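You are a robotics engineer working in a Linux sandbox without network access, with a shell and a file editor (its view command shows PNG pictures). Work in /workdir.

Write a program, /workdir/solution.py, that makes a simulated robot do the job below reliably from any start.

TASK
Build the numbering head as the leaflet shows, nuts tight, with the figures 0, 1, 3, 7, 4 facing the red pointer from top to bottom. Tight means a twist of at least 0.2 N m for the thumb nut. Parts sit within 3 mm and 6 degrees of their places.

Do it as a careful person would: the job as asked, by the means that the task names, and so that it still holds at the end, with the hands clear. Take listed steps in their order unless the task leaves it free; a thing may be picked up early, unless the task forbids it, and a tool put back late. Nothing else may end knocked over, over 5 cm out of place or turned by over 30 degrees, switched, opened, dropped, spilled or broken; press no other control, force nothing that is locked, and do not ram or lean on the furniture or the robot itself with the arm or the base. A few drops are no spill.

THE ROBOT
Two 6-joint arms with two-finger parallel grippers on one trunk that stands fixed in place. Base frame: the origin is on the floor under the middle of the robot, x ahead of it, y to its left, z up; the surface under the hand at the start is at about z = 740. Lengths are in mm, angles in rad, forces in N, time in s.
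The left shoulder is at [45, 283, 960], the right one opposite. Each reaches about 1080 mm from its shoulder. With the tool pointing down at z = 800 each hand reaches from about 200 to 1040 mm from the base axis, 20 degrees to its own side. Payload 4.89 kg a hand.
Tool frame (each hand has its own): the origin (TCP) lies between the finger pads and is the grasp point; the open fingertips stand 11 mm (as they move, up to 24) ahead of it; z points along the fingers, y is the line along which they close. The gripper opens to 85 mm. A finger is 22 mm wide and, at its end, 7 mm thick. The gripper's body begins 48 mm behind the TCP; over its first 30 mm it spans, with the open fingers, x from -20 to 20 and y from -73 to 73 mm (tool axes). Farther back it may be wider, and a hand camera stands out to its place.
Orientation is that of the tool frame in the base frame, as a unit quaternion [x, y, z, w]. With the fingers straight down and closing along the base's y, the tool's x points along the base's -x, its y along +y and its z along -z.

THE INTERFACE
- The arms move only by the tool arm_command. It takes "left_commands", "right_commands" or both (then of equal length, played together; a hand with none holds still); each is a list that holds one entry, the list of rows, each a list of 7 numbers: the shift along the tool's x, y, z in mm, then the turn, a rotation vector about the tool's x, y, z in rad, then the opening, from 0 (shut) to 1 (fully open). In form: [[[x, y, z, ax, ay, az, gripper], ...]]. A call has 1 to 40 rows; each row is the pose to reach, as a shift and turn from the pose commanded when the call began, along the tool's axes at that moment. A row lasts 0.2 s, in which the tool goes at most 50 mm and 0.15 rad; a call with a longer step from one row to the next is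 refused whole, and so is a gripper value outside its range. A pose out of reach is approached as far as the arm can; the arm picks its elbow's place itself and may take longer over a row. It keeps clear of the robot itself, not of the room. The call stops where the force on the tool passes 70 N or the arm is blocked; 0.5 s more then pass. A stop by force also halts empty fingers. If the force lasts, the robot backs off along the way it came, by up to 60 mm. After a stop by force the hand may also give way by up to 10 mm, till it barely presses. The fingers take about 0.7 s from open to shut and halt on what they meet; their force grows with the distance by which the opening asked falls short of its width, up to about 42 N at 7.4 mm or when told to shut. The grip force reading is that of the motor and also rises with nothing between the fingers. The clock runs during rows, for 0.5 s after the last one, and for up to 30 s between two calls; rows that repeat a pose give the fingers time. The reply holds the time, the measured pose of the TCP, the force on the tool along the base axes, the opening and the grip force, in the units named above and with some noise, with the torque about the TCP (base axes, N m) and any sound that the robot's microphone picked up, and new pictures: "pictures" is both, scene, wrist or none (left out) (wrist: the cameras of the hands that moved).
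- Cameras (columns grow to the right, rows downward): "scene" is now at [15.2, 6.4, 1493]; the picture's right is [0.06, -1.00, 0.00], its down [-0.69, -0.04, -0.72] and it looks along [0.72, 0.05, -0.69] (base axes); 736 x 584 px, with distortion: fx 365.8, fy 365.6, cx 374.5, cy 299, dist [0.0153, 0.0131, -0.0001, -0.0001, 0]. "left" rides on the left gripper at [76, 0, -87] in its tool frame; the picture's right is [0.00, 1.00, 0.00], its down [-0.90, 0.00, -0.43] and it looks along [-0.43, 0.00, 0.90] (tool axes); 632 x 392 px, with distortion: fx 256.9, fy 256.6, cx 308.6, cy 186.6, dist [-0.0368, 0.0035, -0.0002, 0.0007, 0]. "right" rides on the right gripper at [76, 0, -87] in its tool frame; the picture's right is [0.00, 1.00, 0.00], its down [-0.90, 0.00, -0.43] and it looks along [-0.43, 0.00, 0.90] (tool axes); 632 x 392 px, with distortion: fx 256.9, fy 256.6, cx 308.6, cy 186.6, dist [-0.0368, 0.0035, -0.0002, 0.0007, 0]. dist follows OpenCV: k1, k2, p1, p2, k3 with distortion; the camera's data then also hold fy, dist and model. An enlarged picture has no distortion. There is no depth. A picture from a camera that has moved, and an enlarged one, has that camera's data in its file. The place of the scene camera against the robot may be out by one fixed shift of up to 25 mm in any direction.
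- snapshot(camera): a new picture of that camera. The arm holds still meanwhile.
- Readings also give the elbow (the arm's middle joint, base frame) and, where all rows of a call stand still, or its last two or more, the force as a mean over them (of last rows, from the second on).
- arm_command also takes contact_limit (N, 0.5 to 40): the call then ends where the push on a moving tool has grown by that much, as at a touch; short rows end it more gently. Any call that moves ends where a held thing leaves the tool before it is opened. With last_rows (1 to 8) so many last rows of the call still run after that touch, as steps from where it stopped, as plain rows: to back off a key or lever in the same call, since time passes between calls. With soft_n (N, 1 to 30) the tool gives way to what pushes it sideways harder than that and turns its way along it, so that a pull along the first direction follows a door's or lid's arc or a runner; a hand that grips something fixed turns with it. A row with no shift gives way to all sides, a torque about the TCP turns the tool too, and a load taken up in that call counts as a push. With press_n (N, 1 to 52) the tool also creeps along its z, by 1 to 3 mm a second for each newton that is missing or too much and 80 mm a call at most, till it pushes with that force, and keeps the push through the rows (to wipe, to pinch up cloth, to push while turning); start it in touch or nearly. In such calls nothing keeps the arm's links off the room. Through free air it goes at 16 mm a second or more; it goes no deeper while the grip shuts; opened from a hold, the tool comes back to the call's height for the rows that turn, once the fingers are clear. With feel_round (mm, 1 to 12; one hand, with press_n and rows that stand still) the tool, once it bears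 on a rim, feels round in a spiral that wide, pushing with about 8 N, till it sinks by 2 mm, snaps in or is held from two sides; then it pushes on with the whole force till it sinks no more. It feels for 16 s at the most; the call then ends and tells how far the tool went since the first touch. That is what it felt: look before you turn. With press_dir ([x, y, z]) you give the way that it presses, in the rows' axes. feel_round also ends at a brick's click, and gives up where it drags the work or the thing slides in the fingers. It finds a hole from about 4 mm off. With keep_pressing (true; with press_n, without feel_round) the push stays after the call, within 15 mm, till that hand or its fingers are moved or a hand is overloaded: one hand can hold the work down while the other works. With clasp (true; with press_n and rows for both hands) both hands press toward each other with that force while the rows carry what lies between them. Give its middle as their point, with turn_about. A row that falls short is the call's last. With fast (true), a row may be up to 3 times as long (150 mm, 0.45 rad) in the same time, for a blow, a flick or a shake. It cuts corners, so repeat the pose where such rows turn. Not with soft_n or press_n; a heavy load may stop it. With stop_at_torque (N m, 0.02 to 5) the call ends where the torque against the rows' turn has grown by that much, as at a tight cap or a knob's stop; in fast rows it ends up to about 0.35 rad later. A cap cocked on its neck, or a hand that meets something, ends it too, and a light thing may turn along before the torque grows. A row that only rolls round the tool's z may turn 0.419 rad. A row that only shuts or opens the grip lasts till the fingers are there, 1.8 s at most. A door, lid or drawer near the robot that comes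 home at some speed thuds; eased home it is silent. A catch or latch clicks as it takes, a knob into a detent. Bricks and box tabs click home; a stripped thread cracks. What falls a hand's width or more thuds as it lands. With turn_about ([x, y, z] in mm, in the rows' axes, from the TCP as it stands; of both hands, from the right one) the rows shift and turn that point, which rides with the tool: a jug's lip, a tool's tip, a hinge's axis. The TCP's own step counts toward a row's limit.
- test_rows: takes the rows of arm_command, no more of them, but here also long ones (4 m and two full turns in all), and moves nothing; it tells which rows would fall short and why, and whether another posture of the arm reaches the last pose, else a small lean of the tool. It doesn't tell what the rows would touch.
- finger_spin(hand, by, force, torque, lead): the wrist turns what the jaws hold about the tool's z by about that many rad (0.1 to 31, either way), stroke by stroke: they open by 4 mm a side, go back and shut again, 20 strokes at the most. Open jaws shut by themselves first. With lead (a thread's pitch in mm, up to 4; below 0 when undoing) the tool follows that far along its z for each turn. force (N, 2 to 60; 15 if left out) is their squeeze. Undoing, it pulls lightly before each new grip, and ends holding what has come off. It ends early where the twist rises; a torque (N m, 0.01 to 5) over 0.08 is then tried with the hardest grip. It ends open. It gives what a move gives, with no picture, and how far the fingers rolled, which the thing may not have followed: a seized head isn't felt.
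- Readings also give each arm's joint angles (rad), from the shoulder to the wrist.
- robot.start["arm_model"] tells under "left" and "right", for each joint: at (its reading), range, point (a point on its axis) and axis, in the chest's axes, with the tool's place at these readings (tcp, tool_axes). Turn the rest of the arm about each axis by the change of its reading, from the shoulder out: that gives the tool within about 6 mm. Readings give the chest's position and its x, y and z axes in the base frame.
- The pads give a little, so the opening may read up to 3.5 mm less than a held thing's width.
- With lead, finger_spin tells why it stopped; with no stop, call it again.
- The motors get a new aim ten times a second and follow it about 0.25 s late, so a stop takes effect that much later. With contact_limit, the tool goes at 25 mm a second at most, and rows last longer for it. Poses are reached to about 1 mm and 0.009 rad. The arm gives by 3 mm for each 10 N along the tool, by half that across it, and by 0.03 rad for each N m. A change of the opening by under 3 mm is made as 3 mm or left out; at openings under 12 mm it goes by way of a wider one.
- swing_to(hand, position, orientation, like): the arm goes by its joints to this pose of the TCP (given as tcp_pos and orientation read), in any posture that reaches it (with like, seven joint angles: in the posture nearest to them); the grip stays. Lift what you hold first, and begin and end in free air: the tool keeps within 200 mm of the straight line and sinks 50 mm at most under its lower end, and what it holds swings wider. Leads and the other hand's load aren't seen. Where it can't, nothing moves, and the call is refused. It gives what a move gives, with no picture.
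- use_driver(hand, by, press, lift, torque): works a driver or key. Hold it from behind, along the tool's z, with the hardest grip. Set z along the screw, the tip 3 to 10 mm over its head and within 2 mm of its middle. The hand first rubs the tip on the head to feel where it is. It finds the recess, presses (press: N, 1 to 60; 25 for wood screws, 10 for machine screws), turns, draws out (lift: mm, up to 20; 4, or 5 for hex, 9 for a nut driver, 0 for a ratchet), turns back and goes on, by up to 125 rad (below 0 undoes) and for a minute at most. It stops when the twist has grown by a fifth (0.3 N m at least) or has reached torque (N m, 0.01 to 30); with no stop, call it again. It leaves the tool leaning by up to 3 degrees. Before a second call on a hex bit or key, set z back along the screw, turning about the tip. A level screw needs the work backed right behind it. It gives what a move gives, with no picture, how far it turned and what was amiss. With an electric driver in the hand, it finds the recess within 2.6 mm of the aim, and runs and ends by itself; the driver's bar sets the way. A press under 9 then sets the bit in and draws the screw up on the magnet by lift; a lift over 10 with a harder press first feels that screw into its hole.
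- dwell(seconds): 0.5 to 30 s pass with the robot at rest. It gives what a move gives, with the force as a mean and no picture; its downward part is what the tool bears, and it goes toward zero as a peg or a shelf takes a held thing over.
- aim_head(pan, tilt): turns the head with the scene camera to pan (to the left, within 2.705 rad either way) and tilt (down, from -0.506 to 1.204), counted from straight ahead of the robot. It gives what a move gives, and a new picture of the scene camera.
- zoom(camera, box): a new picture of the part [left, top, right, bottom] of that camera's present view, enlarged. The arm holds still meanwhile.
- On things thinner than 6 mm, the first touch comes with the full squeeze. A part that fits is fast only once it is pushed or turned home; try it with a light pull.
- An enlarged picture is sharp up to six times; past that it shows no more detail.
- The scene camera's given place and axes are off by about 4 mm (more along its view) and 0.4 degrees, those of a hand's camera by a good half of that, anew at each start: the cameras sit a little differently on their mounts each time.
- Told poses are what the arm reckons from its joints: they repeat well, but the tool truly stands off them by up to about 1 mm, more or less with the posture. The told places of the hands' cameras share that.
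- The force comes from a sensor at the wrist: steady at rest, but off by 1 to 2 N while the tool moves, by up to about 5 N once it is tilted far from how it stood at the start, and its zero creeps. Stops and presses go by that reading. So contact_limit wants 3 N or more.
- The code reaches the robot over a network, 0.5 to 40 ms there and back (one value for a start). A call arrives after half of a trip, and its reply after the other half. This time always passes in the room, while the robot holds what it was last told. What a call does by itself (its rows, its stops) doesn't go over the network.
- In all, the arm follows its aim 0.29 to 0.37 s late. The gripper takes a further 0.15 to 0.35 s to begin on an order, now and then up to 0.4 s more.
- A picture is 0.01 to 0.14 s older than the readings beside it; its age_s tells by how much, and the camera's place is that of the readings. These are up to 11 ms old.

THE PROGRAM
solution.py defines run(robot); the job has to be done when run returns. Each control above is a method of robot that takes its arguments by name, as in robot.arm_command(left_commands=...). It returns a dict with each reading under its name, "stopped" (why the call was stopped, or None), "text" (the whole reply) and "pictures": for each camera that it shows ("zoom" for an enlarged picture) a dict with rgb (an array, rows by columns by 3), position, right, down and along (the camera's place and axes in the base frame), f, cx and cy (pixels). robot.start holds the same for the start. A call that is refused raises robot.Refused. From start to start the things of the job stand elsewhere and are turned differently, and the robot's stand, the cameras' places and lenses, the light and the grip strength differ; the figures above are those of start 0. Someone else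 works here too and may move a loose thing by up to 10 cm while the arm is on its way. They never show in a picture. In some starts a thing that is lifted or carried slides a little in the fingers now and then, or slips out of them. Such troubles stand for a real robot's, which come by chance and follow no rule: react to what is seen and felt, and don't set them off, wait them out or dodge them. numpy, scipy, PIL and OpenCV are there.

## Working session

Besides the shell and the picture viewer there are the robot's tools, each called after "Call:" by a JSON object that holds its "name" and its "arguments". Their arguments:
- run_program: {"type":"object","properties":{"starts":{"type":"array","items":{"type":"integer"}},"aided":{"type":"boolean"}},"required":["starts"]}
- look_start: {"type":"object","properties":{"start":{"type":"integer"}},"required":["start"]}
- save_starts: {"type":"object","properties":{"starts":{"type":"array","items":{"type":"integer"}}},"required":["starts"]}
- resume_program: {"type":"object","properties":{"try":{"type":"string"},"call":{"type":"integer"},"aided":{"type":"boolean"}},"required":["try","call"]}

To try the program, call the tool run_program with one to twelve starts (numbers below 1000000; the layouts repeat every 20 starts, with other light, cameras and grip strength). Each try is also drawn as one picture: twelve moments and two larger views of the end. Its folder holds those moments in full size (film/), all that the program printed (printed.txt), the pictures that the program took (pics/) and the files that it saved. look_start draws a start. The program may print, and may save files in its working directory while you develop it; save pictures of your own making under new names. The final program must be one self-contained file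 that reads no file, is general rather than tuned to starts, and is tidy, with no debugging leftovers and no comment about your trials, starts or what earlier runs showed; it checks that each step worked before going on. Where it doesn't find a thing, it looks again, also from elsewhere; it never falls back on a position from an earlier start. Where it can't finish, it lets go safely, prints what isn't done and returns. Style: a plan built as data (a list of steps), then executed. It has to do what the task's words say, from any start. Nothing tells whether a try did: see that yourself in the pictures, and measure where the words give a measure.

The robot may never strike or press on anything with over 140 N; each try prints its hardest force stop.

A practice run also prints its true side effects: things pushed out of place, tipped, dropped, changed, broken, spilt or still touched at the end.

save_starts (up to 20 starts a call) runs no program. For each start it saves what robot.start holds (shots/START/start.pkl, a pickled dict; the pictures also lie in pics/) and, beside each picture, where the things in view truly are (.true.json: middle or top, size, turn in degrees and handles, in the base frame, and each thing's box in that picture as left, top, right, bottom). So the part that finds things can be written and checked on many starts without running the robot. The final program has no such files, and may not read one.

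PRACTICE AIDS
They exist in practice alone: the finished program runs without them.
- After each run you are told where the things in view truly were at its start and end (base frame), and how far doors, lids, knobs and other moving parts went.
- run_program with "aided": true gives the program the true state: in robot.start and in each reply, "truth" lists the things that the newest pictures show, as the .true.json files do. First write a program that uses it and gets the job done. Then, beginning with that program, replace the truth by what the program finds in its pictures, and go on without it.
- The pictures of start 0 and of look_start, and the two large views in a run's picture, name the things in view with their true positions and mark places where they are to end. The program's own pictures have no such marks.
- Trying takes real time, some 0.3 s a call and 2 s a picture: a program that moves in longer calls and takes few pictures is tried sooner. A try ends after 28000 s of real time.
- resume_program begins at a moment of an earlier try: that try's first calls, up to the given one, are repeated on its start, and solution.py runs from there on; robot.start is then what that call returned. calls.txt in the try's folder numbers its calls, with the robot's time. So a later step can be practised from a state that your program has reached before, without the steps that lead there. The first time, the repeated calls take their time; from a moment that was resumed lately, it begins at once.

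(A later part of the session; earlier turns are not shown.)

```bash
cd /workdir && cat dev/p8_plan.py
```

```text
# ---------------------------------------------------------------- choosing grasps

TILTS, MOST_TILT = np.arange(-5, 6) * np.pi / 20, 0.87
GRIPS = {RING: (0, 6), DISC: (0, 7), NUT: (2, 7), CHEEK: (0, 4), SLEEVE: (30, 20), POST: (0, 12)}
LEAST_GAP, WIDE_GAP = 1.5, 12.0
ENGAGED_Z = 840.0
DETOUR = 40.0
DRAG, TWELVE_WAYS = 45.0, np.arange(12) * np.pi / 6


@dataclass
class Grasp:
    arm: Arm
    pose: np.ndarray
    opening: float
    direct: bool = True


def crowding(gaps):
    """A price for coming near to things."""
    return np.inf if gaps.min() < LEAST_GAP else np.sum(np.maximum(WIDE_GAP - gaps, 0) ** 2) / WIDE_GAP


def out_of_sight(arm, pose, part, obstacles):
    """Whether something stands between the part and the hand's camera, as the hand comes down to the pose."""
    points = np.vstack([*obstacles, part.centre]) - part.centre
    for rise in (15, 65):
        sight = pose[:3] + rise * UP + tool_axes(pose) @ arm.eye - part.centre
        between = points[(points[:, 2] > 25) & (points[:, 2] < sight[2])]
        if np.any(norm(np.cross(between, unit(sight)), axis=1) < 4):
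            return True
    return False


def grip_yaws(part):
    """The tool's yaws at which the part can be gripped and then tilted upright.

    A disc that lies on its face is taken by its corners, so that it will stand on a side half way.
    """
    if not part.is_flat and part.shape is not CHEEK:
        return bearing(part.axes[:, 2]) + np.array([0, np.pi])
    count = part.shape.faces or 24
    return part.yaw + np.arange(count) * 2 * np.pi / count + (np.pi / 2 if part.shape is DISC and part.lean < 1 else 0)


def grip_poses(bench, part, yaw, off_centre):
    """Poses that put the pads on the part as far as the floor allows, or less; each with its price."""
    (level, deepest), width = GRIPS[part.shape], part.shape.width
    middle = part.place([off_centre, 0, level * abs(part.axes[2, 2])])
    floor = max(bench.floor_under(middle + sign * (width / 2 + 4) * heading(yaw + np.pi / 2)) for sign in (1, -1))
    room = middle[2] - floor - 1.8
    for tilt in TILTS:
        cos, sin = np.cos(tilt), abs(np.sin(tilt))
        inset = min(PAD_HALF_WIDTH, max(room / (cos + sin), PAD_HALF_WIDTH - 25 * sin))
        depth, aside = min(deepest, (room - inset * sin) / cos), np.sign(tilt) * (PAD_HALF_WIDTH - inset)
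        pose = np.array([*middle, yaw, tilt])
        for price, x, z in [(0, aside, depth)] + [(20, x, min(depth, 2)) for x in (-8, aside, 8)]:
            if z >= 0 and (PAD_HALF_WIDTH - np.sign(tilt) * x) * sin + z * cos < room + 0.1:
                price += 15 * abs(tilt) + 2 * max(0.0, 3 - z) + 0.4 * abs(off_centre)
                yield price, shifted(pose, -tool_axes(pose) @ [x, 0, fingertip(width) - z])


def grasps(bench, part):
    """Ways to grip the part that are within reach, the plainest first, each with its price."""
    places = (0, -15, 15, -30, 30) if part.shape is CHEEK else (0,)
    poses = [entry for yaw in grip_yaws(part) for place in places for entry in grip_poses(bench, part, yaw, place)]
    found = []
    for arm in bench.arms:
        now = arm.pose
        for price, pose in poses:
            turned = np.hypot(wrap(pose[3] - now[3]), pose[4] - now[4])
            price += 25 * sum(norm(pose[:3] - old[:3]) < 25 and abs(np.sin(pose[3] - old[3])) < 0.5
                              for old in bench.blocked_grips)
            found.append((price + 0.5 * turned + 3 * (turned > 0.1) + norm(pose[:3] - now[:3]) / 150, arm, pose))
    for price, arm, pose in sorted(found, key=lambda entry: entry[0]):
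        if arm.reaches(pose) and arm.reaches(shifted(pose, 40 * UP)):
            yield price, arm, arm.unwound(pose)


def choose_grasp(bench, part, price_after):
    """The best grasp, or None; price_after(arm, pose) rates what has to follow it."""
    obstacles, best, least = bench.obstacles(part.centre, leave_out=part), None, np.inf
    for price, arm, pose in grasps(bench, part):
        if price >= least:
            break
        price += 1.2 * DETOUR * out_of_sight(arm, pose, part, obstacles)
        shut = arm.gaps(pose, obstacles, part.shape.width)
        options = []
        for play, dearer in ((18, 0), (10, 3)) if price + crowding(shut) < least else ():
            opening = part.shape.width + play
            gaps = [shut] + [arm.gaps(shifted(pose, rise * UP), obstacles, opening) for rise in (0, 20, 40)]
            options.append((price + dearer + crowding(np.min(gaps, axis=0)), opening))
        total, opening = min(options, default=(np.inf, 0))
        if total < least and total + (after := price_after(arm, pose)) < least:
            least, best = total + after, Grasp(arm, pose, opening, after < DETOUR)
    return best


def drag_shifts(bench, part, obstacles):
    """Shifts that take the part away from what is round it and towards the arms, the best first."""
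    walls = np.vstack([points[points[:, 2] > part.bottom + 2] for points in obstacles] + [np.zeros(3)])

    def price(shift):
        rooms = [norm((walls[:, None] - part.corners()[::3] - share * shift)[..., :2], axis=-1).min()
                 for share in (0.3, 0.6, 1)]
        return 0.1 * min(norm(part.centre + shift - arm.shoulder) for arm in bench.arms) - np.minimum(rooms, 25).sum()

    return sorted((DRAG * heading(angle) for angle in TWELVE_WAYS), key=price)


def choose_drag(bench, part):
    """An arm, its pose with the shut fingertips on the part, and a shift that draws it into the open, if any does."""
    obstacles = bench.obstacles(part.centre, leave_out=part)
    uphill = max(part.corners(), key=lambda corner: corner[2]) - part.centre
    for shift in drag_shifts(bench, part, obstacles)[:7] if part.bottom < PLATE_Z + 3 else ():
        spot, choices = part.centre + (0.2 * part.shape.width * unit(shift) if part.is_flat else 0.6 * uphill), []
        for arm, yaw, tilt in product(bench.arms, TWELVE_WAYS, (0.0, -0.45, 0.45, -0.9, 0.9)):
            pose = np.array([*spot[:2], part.top, yaw, tilt])
            pose = shifted(pose, -tool_axes(pose) @ [np.sign(tilt) * PAD_HALF_WIDTH, 0, fingertip(0)])
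            stations = [shifted(pose, way) for way in (0, shift / 2, shift, 30 * UP)]
            if all(arm.reaches(station) for station in stations):
                gaps = np.min([arm.gaps(station, obstacles, 0) for station in stations], axis=0)
                choices.append((crowding(gaps) + 5 * abs(tilt) + norm(pose[:3] - arm.position) / 150, arm, pose))
        least, arm, pose = min(choices, key=lambda choice: choice[0], default=(np.inf, None, None))
        if least < np.inf:
            return arm, arm.unwound(pose), shift
    return None, None, None


def choose_slide(bench, direction, length, riding):
    """A shift of the base by that length in about that direction that keeps it on the table and off other things."""
    things = [thing for thing in bench.loose + bench.holders()[1:] if thing not in riding]
    others = np.vstack([thing.place(thing.shape.skin) for thing in things + [bench.leaflet]])
    near_edge = GRID[bench.table][:, 0].min()

    def gap(shift):
        return min(BASE.gap_to(bench.base.local(others - shift) * [1, 1, 0]),
                   bench.base.centre[0] + shift[0] - BASE.width / 2 - near_edge, WIDE_GAP)

    shift = max((length / np.cos(aside) * heading(direction + aside) for aside in (0, 0.35, -0.35, 0.7, -0.7)), key=gap)
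    if gap(shift) <= 0:
        raise Trouble("there is no room to move the base")
    return shift


def resting_tilt(held):
    """The tilt at which the held part can be put down, and the quarter turns it then is from upright."""
    tilt = np.arctan2(-held.axes[0, 2], -held.axes[2, 2])
    if not held.shape.one_way_up:
        tilt = wrap(2 * tilt) / 2
    quarters = np.ceil((abs(tilt) - MOST_TILT) / (np.pi / 2))
    return tilt - np.sign(tilt) * quarters * np.pi / 2, int(quarters)


def put_poses(arm, held, target, yaw, any_way=False):
    """Poses that bring the held part to the target, those nearest to that yaw first."""
    tilt = resting_tilt(held)[0]
    if any_way or not held.shape.faces:
        yaws = yaw + np.arange(16) * np.pi / 8
    else:
        first = target.yaw - bearing(tool_axes([0, 0, 0, 0, tilt]) @ held.axes[:, 0])
        yaws = [first] if held.shape is DISC else [first, first + np.pi]
    poses = [np.array([0, 0, 0, turned, tilt]) for turned in yaws]
    poses = [arm.unwound(shifted(pose, target.centre - tool_axes(pose) @ held.centre)) for pose in poses]
    return sorted(poses, key=lambda pose: abs(pose[3] - yaw))


def choose_put(arm, held, poses, yaw, obstacles, stations, leeway=0.0):
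    """The price of the best of the poses, and that pose; the hand has to be free at its stations(pose)."""
    best, least = None, np.inf
    for pose in poses:
        price, on_the_way = 0.5 * abs(pose[3] - yaw), stations(pose)
        if price < least and all(arm.reaches(station, leeway) for station in on_the_way):
            gaps = [arm.gaps(station, obstacles, held.shape.width + 12) for station in on_the_way]
            price += crowding(np.min(gaps + [arm.gaps(on_the_way[0], obstacles, held.shape.width)], axis=0) + leeway)
            if price < least:
                best, least = pose, price
    return least, best


def choose_threading(bench, arm, held, seat, yaw, obstacles, leeway=0.0):
    """The price and pose of the best way to bring the held part down the post to its seat."""
    if resting_tilt(held)[1]:
        return np.inf, None
    target = seat.on(bench.base)
    rises = np.linspace(max(0.0, ENGAGED_Z - target.bottom), TIP_Z + 15 - target.bottom, 3)
    price, pose = choose_put(arm, held, put_poses(arm, held, target, yaw), yaw, obstacles,
                             lambda pose: [shifted(pose, rise * UP) for rise in rises], leeway)
    if pose is not None and seat.shape is DISC:
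        price += 0.3 * (lowest_free(arm, pose, DISC.width, obstacles, rises[0], step=8)[2] - pose[2])
    return price, pose


def lowest_free(arm, pose, width, obstacles, rise, step=2):
    """The pose raised, by rise at most, so that the hand is free there and all the way up."""
    while rise > 0:
        lower = shifted(pose, max(0.0, rise - step) * UP)
        if not arm.reaches(lower) or min(arm.gaps(lower, obstacles, w).min() for w in (width, width + 12)) < 2.7:
            break
        rise = max(0.0, rise - step)
    return shifted(pose, rise * UP)


def free_spots(bench):
    """Empty places on the table, the roomiest and easiest to reach for both hands first."""
    free = bench.table.astype(np.uint8)
    cells = np.round((np.vstack(bench.obstacles()) - GRID[0, 0])[:, :2] / CELL).astype(int)
    free[tuple(np.clip(cells, 0, np.array(free.shape) - 1).T)] = 0
    room = (cv2.distanceTransform(free, cv2.DIST_L2, 5) * CELL)[::12, ::12]
    spots = GRID[::12, ::12]
    beyond = sum(np.maximum(norm((spots - arm.shoulder)[..., :2], axis=-1) - 860, 0) for arm in bench.arms)
    price = 0.3 * beyond - np.minimum(room, 100) + 0.02 * norm(spots - bench.base.centre * [1, 1, 0], axis=-1)
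    return spots[room > 55][np.argsort(price[room > 55])]


def choose_rest(bench, arm):
    """A pose that puts the held part on a free place of the table, from where it can be taken on."""
    held, (tilt, quarters) = arm.held, resting_tilt(arm.held)
    level = np.array([*-tool_axes([0, 0, 0, 0, tilt]) @ held.centre, 0, tilt])
    height = TABLE_Z - min(underside(level, arm.opening, held), underside(level, arm.opening) - 2)
    choices = []
    for spot in free_spots(bench)[:100]:
        target = Thing(held.shape, spot + height * UP)

        def stations(pose):
            mirrored = [*(pose[:3] + 2 * (target.centre - pose[:3]) * [1, 1, 0] + 5 * UP), pose[3], -pose[4]]
            return [pose, shifted(pose, 40 * UP)] + [np.array(mirrored)] * bool(quarters)

        poses = put_poses(arm, held, target, arm.pose[3], any_way=True)
        price, pose = choose_put(arm, held, poses, arm.pose[3], bench.obstacles(spot), stations)
        if pose is not None:
            choices.append((price + 0.5 * len(choices), pose))
        if len(choices) == 6:
            break
    if not choices:
        raise Trouble(f"no free place for the {held.shape.name}")
    return min(choices, key=lambda entry: entry[0])[1]
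```

```bash
cd /workdir && cat dev/p9_job.py; cat dev/debug_tail.py; cat dev/drop_tail.py; cat dev/resume_tail.py
```

```text
# ---------------------------------------------------------------- the work

THREAD_PITCH = 1.25
NUT_TORQUE = 0.3
NUT_RUN = 6.6
SPIN_Z = TIP_Z + 42
PLACE_TOLERANCE, TURN_TOLERANCE, LATER_TURN_TOLERANCE = 2.8, np.radians(3), np.radians(4.7)


class Job:
    def __init__(self, robot):
        self.bench = Bench(robot)
        self.maybe_on, self.maybe_turned = set(), []

    # The steps of the plan.

    def look_round(self):
        if not self.bench.lined_up:
            self.bench.find_fixtures()
            self.bench.line_up_hands()
            self.bench.line_up_head()
        self.bench.survey()

    def bring_base_near(self):
        """Draws the base in, if no hand could stand upright over both of its posts."""
        for _ in range(3):
            arm, beyond = self.reach_to_posts()
            if beyond < -4:
                return
            self.draw_base(bearing(arm.shoulder - self.bench.base.centre), beyond + 12)
        raise Trouble("the base is out of reach")

    def mount(self, seat):
        """Brings a part to its seat, unless an earlier attempt has got it on, and sees that it is there."""
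        in_doubt = seat in self.maybe_on or self.bench.missing(seat.shape) > 0
        part = self.inspect(seat, SURE_FIT if seat.shape is RING else GOOD_FIT) if in_doubt else None
        if part is None:
            if self.maybe_turned and self.bench.to_mount(CHEEK):
                self.check(self.maybe_turned.pop())
            self.thread(self.fetch(seat), seat)
            part = self.inspect(seat)
        self.settle(part, seat)
        self.bench.filled.append(seat)

    def check(self, seat):
        """Puts a mounted part right again if it is seen to have moved, while it can yet be got at."""
        part = self.inspect(seat)
        if part and not self.is_seated(part, seat, LATER_TURN_TOLERANCE):
            self.settle(part, seat)

    def tighten(self, seat):
        """Screws down the nut that rests on the seat's post, till it takes the torque."""
        bench, resting = self.bench, replace(seat, level=seat.level + NUT_RUN)
        if self.nearest_arm(seat.on(bench.base))[1] > 0:
            raise Trouble("the nut is out of reach")
        self.stand_over(seat)
        nut = self.inspect(seat)
        if nut is None:
            bench.filled = [other for other in bench.filled if other != resting]
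            self.mount(resting)
            nut = resting.on(bench.base)
        arm, reach_down = self.stand_over(seat), fingertip(NUT.width)
        if arm.touch(upright_pose(arm, seat.on(bench.base).centre, nut.bottom + NUT.foot + 1.5 + reach_down)):
            raise Trouble("something is in the way of the fingers")
        tight = False
        for _ in range(6):
            room = arm.position[2] - reach_down - PLATE_Z - seat.level - 1.5
            if tight or room < 0.3:
                break
            reply = bench.controls.call("finger_spin", hand=arm.side, lead=THREAD_PITCH, torque=NUT_TORQUE,
                                        by=min(16.0, 2 * np.pi * room / THREAD_PITCH))
            note("spin", arm.position, reply["text"])
            tight = "rose to the torque" in reply["text"]
            if reply["stopped"] and "strokes slip" not in reply["text"]:
                break
        self.withdraw(arm)
        nut = self.inspect(seat)
        if not tight or nut is None or not self.is_seated(nut, seat):
            raise Trouble("the nut isn't tight on the cheek")
        bench.filled = [other for other in bench.filled if other != resting] + [seat]

    def clear_hands(self):
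        for arm in self.bench.arms:
            if arm.held is not None:
                self.set_down(arm)
            if not arm.is_parked:
                arm.set_opening(max(arm.asked_opening, 40.0))
                self.bench.park(arm)

    def recover(self):
        """Frees the hands and takes stock after a mishap; a falling part may have turned the uppermost disc."""
        self.maybe_turned = [seat for seat in self.bench.filled if seat.shape is DISC][-1:]
        self.clear_hands()
        self.look_round()
        if self.reach_to_posts()[1] > 0:
            self.bring_base_near()

    # Taking, threading and putting down.

    def nearest_arm(self, thing):
        """The arm that can best stand upright over the thing, and by how much it falls short of that."""
        return min(((arm, arm.shortfall(upright_pose(arm, thing.centre, SPIN_Z))) for arm in self.bench.arms),
                   key=lambda entry: entry[1])

    def reach_to_posts(self):
        """The nearest arm and its shortfall for the post that is harder to reach."""
        return max((self.nearest_arm(post) for post in self.bench.posts()), key=lambda entry: entry[1])

    def stand_over(self, seat, aside=0.0, opening=NUT.width + 12):
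        """Brings the nearer hand upright over the seat, turned aside by that much; returns its arm."""
        spot = seat.on(self.bench.base)
        arm, _ = self.nearest_arm(spot)
        arm.set_opening(opening)
        self.bench.fly(arm, upright_pose(arm, spot.centre, SPIN_Z) + [0, 0, 0, aside, 0])
        return arm

    def draw_base(self, direction, length):
        """Slides the base by a bare post, in about that direction; what lies on its plate goes along."""
        bench = self.bench
        riding = [thing for thing in bench.loose if bench.floor_under(thing.centre) == bench.base.top]
        shift = choose_slide(bench, direction, length, riding)
        post = min(bench.posts(), key=lambda post: (sum(post.distance(part) < 1 for part in bench.mounted()),
                                                    -post.centre @ shift))
        grasp = choose_grasp(bench, post, lambda arm, pose: 0.0 if arm.reaches(shifted(pose, shift)) else np.inf)
        if grasp is None:
            raise Trouble("the base can't be moved")
        arm, before = grasp.arm, bench.base.centre
        arm.set_opening(grasp.opening)
        bench.fly(arm, shifted(grasp.pose, 75 * UP))
        bench.look_at_base(arm)
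        pose = shifted(grasp.pose, bench.base.centre - before)
        self.grip(arm, post, pose)
        arm.touch(shifted(pose, shift), force=35)
        arm.held = None
        arm.set_opening(grasp.opening)
        for thing in [bench.base] + riding:
            thing.centre = thing.centre + (arm.position - pose[:3]) * [1, 1, 0]
        self.withdraw(arm)
        bench.look_at_base(arm, span=15)

    def next_part(self, shape):
        """The part to take next; while one of its kind is missing, that one is searched for first."""
        bench = self.bench
        find_fallen = partial(bench.find_fallen, shape)
        for look_again in (bench.survey, find_fallen, bench.sweep, find_fallen):
            if bench.lacks(shape):
                look_again()
        parts = [thing for thing in bench.loose if thing.shape is shape]
        if not parts:
            raise Trouble(f"no {shape.name} is found")
        part = min(parts, key=lambda thing: (bench.tries(thing), thing.distance(bench.base) > 90, thing.centre[0]))
        bench.tried.append(part)
        return part

    def fetch(self, seat):
        """Takes up a part so that it can go to the seat, putting it down and taking it anew if need be."""
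        part = self.next_part(seat.shape)
        for _ in range(5):
            grasp = self.take(part, seat)
            if grasp.direct:
                return grasp.arm
            part = self.set_down(grasp.arm)
        raise Trouble(f"no way to bring the {seat.shape.name} to its post")

    def take(self, part, seat):
        bench = self.bench

        def price_after(arm, pose):
            held = in_tool(part, pose)
            quarters = resting_tilt(held)[1]
            if quarters or (part.shape is DISC and part.lean > 1):
                return DETOUR * (1 + 2 * quarters)
            return min(DETOUR, choose_threading(bench, arm, held, seat, pose[3], round_base)[0])

        for looks in range(9):
            if part is None or part.shape is not seat.shape:
                raise Trouble(f"the {seat.shape.name} isn't where it was")
            round_base = bench.obstacles(bench.base.centre, leave_out=part)
            grasp = choose_grasp(bench, part, price_after)
            if grasp is None:
                part = bench.look_from_above(self.draw_out(part) if looks else part)
                continue
            arm, way = grasp.arm, grasp.pose - grasp.arm.pose
            note("grasp", arm.side, grasp.pose, grasp.opening, grasp.direct)
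            arm.set_opening(grasp.opening)
            if looks >= 2 and norm(way[:2]) < 2.5 and norm(way[3:]) < 0.1:
                self.grip(arm, part, grasp.pose)
                bench.loose.remove(part)
                arm.rise(27)
                return grasp
            clear = part.top + 8 - underside(grasp.pose, grasp.opening)
            bench.fly(arm, shifted(grasp.pose, (clear if looks else clear + 50) * UP))
            part = bench.look_at(arm, part, 6 if looks else 20)
        raise Trouble(f"the {seat.shape.name} can't be taken")

    def draw_out(self, part):
        """Draws a part that lies too near to other things into the open, or else the base from it; returns it."""
        arm, pose, shift = choose_drag(self.bench, part)
        if arm is None:
            if part.distance(self.bench.base) > 130:
                raise Trouble(f"no way to get at the {part.shape.name}")
            self.draw_base(np.pi, DRAG)
            return part
        note("drag", arm.side, pose, shift)
        arm.set_opening(0.0)
        self.bench.fly(arm, shifted(pose, 12 * UP))
        arm.touch(pose)
        arm.press(np.outer(np.linspace(-0.25, 1, 26).clip(0), shift), 5, contact_limit=25)
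        note("drawn", arm.position - pose[:3], arm.reading("ft_force"))
        part.centre = part.centre + 0.7 * (arm.position - pose[:3]) * [1, 1, 0]
        arm.rise(25)
        return part

    def grip(self, arm, part, pose):
        if arm.touch(pose):
            self.bench.blocked_grips.append(pose)
            arm.rise(30)
            raise Trouble(f"something is in the way at the {part.shape.name}")
        opening = arm.asked_opening
        arm.set_opening(0.0)
        note("grip", arm.position - pose[:3], arm.opening, arm.reading("ft_force"))
        if not -4 < arm.opening - part.shape.width < 3.5:
            arm.set_opening(opening)
            arm.rise(30)
            raise Trouble(f"the {part.shape.name} isn't between the pads")
        arm.held = arm.to_tool(part)
        arm.held.centre[1] = 0.0

    def release(self, arm):
        width, arm.held = arm.held.shape.width, None
        arm.set_opening(width + 12)
        self.withdraw(arm)

    def withdraw(self, arm):
        arm.rise(max(10.0, TIP_Z + 15 - underside(arm.pose, arm.opening, arm.held)))

    def threading_pose(self, arm, seat):
        obstacles = self.bench.obstacles(self.bench.base.centre)
        _, pose = choose_threading(self.bench, arm, arm.held, seat, arm.pose[3], obstacles, leeway=1.3)
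        if pose is None:
            raise Trouble(f"the {seat.shape.name} can't go to its post as it is held")
        return pose

    def thread(self, arm, seat):
        """Lowers the held part over its post and lets it go as far down as the hand can get."""
        bench, over_tip = self.bench, TIP_Z - PLATE_Z - seat.level
        for _ in range(3):
            pose = self.threading_pose(arm, seat)
            bench.fly(arm, shifted(pose, (over_tip + 25 + seat.shape.slide) * UP + 30 * heading(pose[3])))
            bench.look_at_base(arm)
            bench.look_in_hand(arm)
            pose = self.threading_pose(arm, seat)
            self.maybe_on.add(seat)
            bench.fly(arm, shifted(pose, (over_tip + 20 + seat.shape.slide) * UP))
            arm.go(shifted(pose, (over_tip + 6) * UP))
            note("over", arm.position - pose[:3])
            if self.lower(arm, pose, seat):
                return self.release(arm)
            self.withdraw(arm)
            self.maybe_on.discard(seat)
        raise Trouble(f"the {seat.shape.name} doesn't go over its post")

    def lower(self, arm, pose, seat):
        """Lowers the part towards the pose, feeling its way where it is held up; tells whether it got through."""
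        seat_z, obstacles = PLATE_Z + seat.level, self.bench.obstacles(pose[:3], leave_out=seat.on(self.bench.base))
        goal = lowest_free(arm, pose, seat.shape.width, obstacles, max(0.0, ENGAGED_Z - seat_z))
        through = max(seat_z, ENGAGED_Z) + 3
        for _ in range(2):
            arm.touch(np.array([*arm.position[:2], goal[2] - 3 * (seat.shape is NUT), *goal[3:]]))
            level = seat_z + arm.position[2] - pose[2]
            note("lowered", level, arm.position - pose[:3], arm.reading("ft_force"))
            if level < through:
                return True
            arm.press(np.zeros((1, 3)), 8, feel_round=3 if level > TIP_Z - 4 else 2)
            note("felt", arm.position - pose[:3], arm.controls.readings["stopped"])
            if seat_z + arm.position[2] - pose[2] < through:
                if arm.position[2] < goal[2] - 1:
                    arm.go(shifted(arm.pose, (goal[2] - arm.position[2]) * UP))
                return True
        return False

    def set_down(self, arm):
        """Puts the held part on a free place of the table; returns it."""
        bench, held = self.bench, arm.held
        pose = choose_rest(bench, arm)
        note("rest", pose)
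        bench.fly(arm, shifted(pose, (20 + held.shape.slide) * UP))
        arm.touch(shifted(pose, -0.5 * UP))
        put = arm.from_tool(held)
        bench.loose.append(levelled(lying(held.shape, put.centre, TABLE_Z, put.axes)))
        arm.held = None
        arm.set_opening(held.shape.width + 12)
        arm.rise(bench.loose[-1].top + 15 - underside(arm.pose, arm.opening))
        return bench.loose[-1]

    # Checking and correcting.

    def inspect(self, seat, least=GOOD_FIT):
        """The part that is on the seat's post, at or over the seat, or None; looks from up to four sides."""
        bench, empty = self.bench, 0
        arm = next((arm for arm in bench.arms if not arm.is_parked), None)
        for aside in ([None] if arm else []) + [1.0, -1.0, 2.2]:
            if aside is not None:
                arm = self.stand_over(seat, aside, opening=70.0)
            if bench.sees_base(arm, seats=[seat]):
                part = bench.look_at_seat(arm, seat, least)
                empty += aside is not None
                if part or empty == 2:
                    return part
        raise Trouble("the base isn't where it was")

    def is_seated(self, part, seat, turn_tolerance=TURN_TOLERANCE):
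        target = seat.on(self.bench.base)
        turned = abs(wrap(part.yaw - target.yaw)) if seat.shape is DISC else 0.0
        return abs(part.centre[2] - target.centre[2]) < PLACE_TOLERANCE and turned < turn_tolerance

    def settle(self, part, seat):
        """Corrects the part that was seen on the post, till it sits right."""
        for corrections_left in (2, 1, 0):
            if part is None:
                raise Trouble(f"the {seat.shape.name} isn't on its post")
            if self.is_seated(part, seat):
                return
            if corrections_left:
                self.reseat(part, seat)
                part = self.inspect(seat)
        raise Trouble(f"the {seat.shape.name} doesn't sit right")

    def reseat(self, part, seat):
        """Takes a part that is on its post once more, turns it right and lowers it."""
        bench, target = self.bench, seat.on(self.bench.base)
        rise = part.centre[2] - target.centre[2]
        part = standing(part.shape, target.centre, target.bottom + rise, part.yaw)
        obstacles = bench.obstacles(target.centre, leave_out=target)

        def price_after(arm, pose):
            held = in_tool(part, pose)
            return choose_put(arm, held, put_poses(arm, held, target, pose[3]), pose[3], obstacles,
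                              lambda put: [shifted(put, max(rise, 0) * UP)])[0]

        grasp = choose_grasp(bench, part, price_after)
        if grasp is None or not grasp.direct:
            raise Trouble(f"the {seat.shape.name} can't be turned where it is")
        arm = grasp.arm
        arm.set_opening(grasp.opening)
        bench.fly(arm, shifted(grasp.pose, (TIP_Z + 15 - underside(grasp.pose, grasp.opening)) * UP))
        bench.look_at_base(arm)
        moved = seat.on(bench.base).centre - target.centre
        self.grip(arm, Thing(part.shape, part.centre + moved, part.axes), shifted(grasp.pose, moved))
        start = arm.pose
        pose = put_poses(arm, arm.held, seat.on(bench.base), start[3])[0]
        arm.follow([shifted(step, part.centre + moved + UP - step[:3] - tool_axes(step) @ arm.held.centre)
                    for step in line(start, np.array([*start[:3], *pose[3:]]))])
        if rise > PLACE_TOLERANCE:
            self.lower(arm, pose, seat)
        self.release(arm)


# ---------------------------------------------------------------- the plan

FIGURES_FROM_THE_TOP = (0, 1, 3, 7, 4)
ATTEMPTS = 7


@dataclass
class Step:
    words: str
    action: Callable
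    arguments: tuple = ()


def make_plan():
    """The leaflet's steps, in its order."""
    plan = [Step("find the base and the parts", Job.look_round), Step("bring the base within reach", Job.bring_base_near)]
    level = 0.0
    for figure in reversed(FIGURES_FROM_THE_TOP):
        ring, disc = Seat(RING, ("front",), level), Seat(DISC, ("front",), level + RING.height, figure)
        plan += [Step(f"put on the ring under figure {figure}", Job.mount, (ring,)),
                 Step(f"put on the disc with figure {figure}", Job.mount, (disc,))]
        level = disc.level + DISC.height
    plan += [Step("put on the sleeve", Job.mount, (Seat(SLEEVE, ("rear",), 0.0),)),
             Step("check the top disc", Job.check, (disc,)),
             Step("put on the top cheek", Job.mount, (Seat(CHEEK, ("front", "rear"), level),))]
    level += CHEEK.height
    for post in ("rear", "front"):
        plan += [Step(f"put on the {post} nut", Job.mount, (Seat(NUT, (post,), level + NUT_RUN),)),
                 Step(f"tighten the {post} nut", Job.tighten, (Seat(NUT, (post,), level),))]
    return plan + [Step("take the hands away", Job.clear_hands)]


def carry_out(job, step):
    """Tries a step till it has worked, with a fresh look at the table after each mishap."""
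    for attempt in range(ATTEMPTS):
        try:
            if attempt:
                job.recover()
            step.action(job, *step.arguments)
            return True
        except Trouble as trouble:
            print(f"{step.words}: {trouble}")
            note("TROUBLE", trouble)
    return False


def run(robot):
    job, plan = Job(robot), make_plan()
    for done, step in enumerate(plan):
        note("STEP", step.words)
        if not carry_out(job, step):
            carry_out(job, plan[-1])
            print("Not done:", "; ".join(left.words for left in plan[done:-1]))
            return
    print("The numbering head is built and both nuts are tight.")


# ---- development logging
np.set_printoptions(precision=2, suppress=True, linewidth=250)
_D = dict(calls=0, robot=None, t=0, n=0)
_call0, _measure0 = Controls.call, measure
def _call(self, control, **a):
    _D['calls'] += 1
    r = _call0(self, control, **a)
    _D['t'] = r.get('t', _D['t'])
    if r.get('stopped'): note('stopped', control, r['stopped'][:70])
    snd = [l for l in r['text'].split('\n') if 'sound' in l or 'microphone' in l]
    if snd: note('SOUND', snd)
    return r
Controls.call = _call
def measure(view, guesses, span, slack, *a, **k):
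    thing, q = _measure0(view, guesses, span, slack, *a, **k)
    _D['last'] = (view, thing, q)
    return thing, q
def _fmt(x):
    if isinstance(x, Thing):
        return '%s%s y%.1f a%s' % (x.shape.name.split()[-1], x.centre.round(2), np.degrees(x.yaw), np.degrees(x.axes[:2, 2]).round(1))
    if isinstance(x, float): return '%.2f' % x
    if isinstance(x, str) and '\n' in x:
        return str([l for l in x.split('\n') if not l.startswith(('left_', 'right_', 'chest', 'head', 't:')) and 'joints allow' not in l])
    return str(x)
def note(*a):
    if isinstance(a[-1], View):
        _D['last'] = (a[-1], a[1], a[2]); a = a[:-1]
        if a[2] < 0.65 or not a[1].is_flat or a[1].lean > 1:
            import pickle
            v = _D['last'][0]
            pickle.dump(dict(rgb=v.rgb, eye=v.eye, axes=v.axes, f=v.f, middle=v.middle, cover=v.cover.astype(np.float16), name=a[1].shape.name, centre=a[1].centre, taxes=a[1].axes), open('view_%03d.pkl' % _D['calls'], 'wb'))
    if a[0] == 'STEP':
        import resource, time
        a = a + ('| %dMB %ds' % (resource.getrusage(resource.RUSAGE_SELF).ru_maxrss / 1024, time.process_time()),) if 'away' in a[1] else a
    with open('log.txt', 'a') as f: f.write('%d t%.0f ' % (_D['calls'], _D['t']) + ' '.join(map(_fmt, a)) + '\n')
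    if a[0] in ('base', 'calibration', 'part', 'held', 'seat') and 'last' in _D:
        view, thing, q = _D['last']
        im = view.rgb.copy(); im[view.cover > 0] = (im[view.cover > 0] * 0.7 + np.array([0, 0, 70])).astype(np.uint8)
        pts, px, _ = seen_edges(view, thing)
        for p in px[view.shows(pts)]: cv2.circle(im, (int(round(p[0] * 16)), int(round(p[1] * 16))), 12, (255, 0, 255), -1, cv2.LINE_AA, 4)
        cv2.putText(im, '%d %s %.2f' % (_D['calls'], a[0], q), (3, 380), 0, 0.7, (255, 255, 0), 2)
        cv2.imwrite('fit_%03d_%s.jpg' % (_D['calls'], a[0]), im[..., ::-1])


# ---- fault injection: lets go of parts in mid-carry
_rng = np.random.RandomState()
_left = {}
_thread0 = Job.thread
def _thread(self, arm, seat):
    if _left.setdefault(seat, DROPS.get(seat.shape.name, 0)) > 0:
        _left[seat] -= 1
        bench = self.bench
        pose = self.threading_pose(arm, seat)
        goal = shifted(pose, (TIP_Z - PLATE_Z - seat.level + 25 + seat.shape.slide) * UP + 30 * heading(pose[3]))
        for other in bench.arms:
            if other is not arm: bench.park(other)
        path = bench.route(arm, arm.drawn_in(arm.unwound(goal)))
        k = _rng.randint(int(FROM * len(path)), len(path))
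        if k > 3: arm.follow(path[:k - 3])
        poses = path[max(0, k - 3):k + 5]; first = min(k, 2) if k > 3 else max(0, k - 1)
        position, axes = arm.position, arm.axes
        rows = [[float(v) for v in (*((p[:3] - position) @ axes), *Rotation.from_matrix(axes.T @ tool_axes(p)).as_rotvec(), 0 if i < first else (seat.shape.width + 5) / 85)] for i, p in enumerate(poses + [poses[-1]] * 2)]
        note('DROP', seat.shape.name, k, len(path), path[k])
        bench.controls.call('arm_command', **{arm.side + '_commands': [rows]})
        arm.asked_opening = seat.shape.width + 5; arm.held = None
        raise Trouble('let go on purpose')
    _thread0(self, arm, seat)
Job.thread = _thread
_plan0 = make_plan
def make_plan():
    return [s for i, s in enumerate(_plan0()) if KEEP is None or i in KEEP]


# ---- resuming in the middle: the first SKIP steps of the plan count as done
def run(robot):
    import pickle
    first = pickle.load(open('/workdir/shots/%d/start.pkl' % START, 'rb'))
    class R:
        start = first
        Refused = robot.Refused
        def __getattr__(self, n): return getattr(robot, n)
    job, plan = Job(R()), make_plan()
    b = job.bench
    b.controls.call('dwell', seconds=0.5)
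    for arm in b.arms:
        arm.asked_opening = min(85., max(40., arm.opening)); arm.play(np.zeros((2, 6)))
        if arm.position[2] < 950: arm.rise(950 - arm.position[2])
    b.find_fixtures()
    for step in plan[:SKIP]:
        for seat in step.arguments if step.action is not Job.check else (): b.filled = [o for o in b.filled if (o.shape, o.posts) != (NUT, seat.posts) or seat.shape is not NUT] + [seat]
    job.look_round()
    for step in plan[SKIP:STOP]:
        note("STEP", step.words)
        if not carry_out(job, step): print('FAILED', step.words); break
    job.clear_hands()
```

```bash
cd /workdir && cat runs/040_start15/printed.txt | head -60; grep -n "STEP\|TROUBLE\|DROP" runs/040_start15/log.txt | tail -60
```

```text
put on the ring under figure 4: let go on purpose
put on the disc with figure 4: let go on purpose
put on the disc with figure 4: the figure disc isn't where it was
put on the ring under figure 7: let go on purpose
put on the disc with figure 7: let go on purpose
put on the ring under figure 3: let go on purpose
put on the disc with figure 3: let go on purpose
put on the ring under figure 1: let go on purpose
put on the disc with figure 1: let go on purpose
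put on the ring under figure 0: let go on purpose
put on the disc with figure 0: let go on purpose
put on the disc with figure 0: the figure disc isn't where it was
put on the disc with figure 0: the figure disc isn't where it was
put on the disc with figure 0: the figure disc isn't where it was
put on the disc with figure 0: the figure disc isn't where it was
put on the disc with figure 0: the figure disc isn't where it was
put on the sleeve: let go on purpose
put on the sleeve: the distance sleeve isn't where it was
put on the sleeve: the distance sleeve isn't where it was
put on the sleeve: the distance sleeve isn't where it was
put on the sleeve: the distance sleeve isn't where it was
put on the sleeve: the distance sleeve isn't where it was
put on the sleeve: the distance sleeve isn't where it was
Not done: put on the sleeve; check the top disc; put on the top cheek; put on the rear nut; tighten the rear nut; put on the front nut; tighten the front nut
1:0 t0 STEP find the base and the parts
16:28 t64 STEP bring the base within reach
17:28 t64 STEP put on the ring under figure 4
24:37 t85 DROP spacer ring 4 18 [ 756.03 -235.75  802.08   -0.13   -0.  ]
25:38 t88 TROUBLE let go on purpose
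41:64 t128 STEP put on the disc with figure 4
50:74 t156 DROP figure disc 6 41 [712.79 184.87 803.62   0.98   0.62]
51:75 t159 TROUBLE let go on purpose
61:86 t184 TROUBLE the figure disc isn't where it was
80:110 t233 STEP put on the ring under figure 7
87:122 t259 DROP spacer ring 17 18 [780.66 -61.65 913.83  -0.12  -0.  ]
88:123 t261 TROUBLE let go on purpose
113:164 t348 STEP put on the disc with figure 7
122:176 t379 DROP figure disc 2 23 [771.48 145.75 800.88   0.22  -0.  ]
123:177 t382 TROUBLE let go on purpose
146:207 t434 STEP put on the ring under figure 3
153:216 t452 DROP spacer ring 16 18 [786.01 -83.02 914.7   -0.12   0.01]
154:217 t455 TROUBLE let go on purpose
173:245 t500 STEP put on the disc with figure 3
182:258 t531 DROP figure disc 31 36 [745.53  23.98 918.46  -3.07   0.17]
183:259 t534 TROUBLE let go on purpose
206:288 t576 STEP put on the ring under figure 1
213:297 t592 DROP spacer ring 6 19 [ 900.35 -319.23  912.75   -0.12   -0.  ]
214:298 t594 TROUBLE let go on purpose
233:326 t639 STEP put on the disc with figure 1
242:335 t656 DROP figure disc 22 30 [843.98 -42.44 870.86  -1.82  -0.  ]
243:336 t659 TROUBLE let go on purpose
265:363 t702 STEP put on the ring under figure 0
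272:373 t723 DROP spacer ring 11 20 [ 887.22 -224.55  914.27   -0.09    0.16]
273:374 t725 TROUBLE let go on purpose
292:402 t770 STEP put on the disc with figure 0
301:412 t792 DROP figure disc 1 17 [772.2  152.4  825.56   0.08   0.01]
302:413 t794 TROUBLE let go on purpose
356:519 t1201 TROUBLE the figure disc isn't where it was
410:611 t1565 TROUBLE the figure disc isn't where it was
464:704 t1896 TROUBLE the figure disc isn't where it was
499:773 t2108 TROUBLE the figure disc isn't where it was
534:855 t2374 TROUBLE the figure disc isn't where it was
602:968 t2756 STEP put on the sleeve
609:979 t2780 DROP distance sleeve 9 15 [ 783.31 -105.49  956.74    0.05    0.  ]
610:980 t2783 TROUBLE let go on purpose
642:1019 t2979 TROUBLE the distance sleeve isn't where it was
678:1065 t3235 TROUBLE the distance sleeve isn't where it was
716:1116 t3547 TROUBLE the distance sleeve isn't where it was
754:1169 t3841 TROUBLE the distance sleeve isn't where it was
791:1214 t4127 TROUBLE the distance sleeve isn't where it was
829:1272 t4494 TROUBLE the distance sleeve isn't where it was
```

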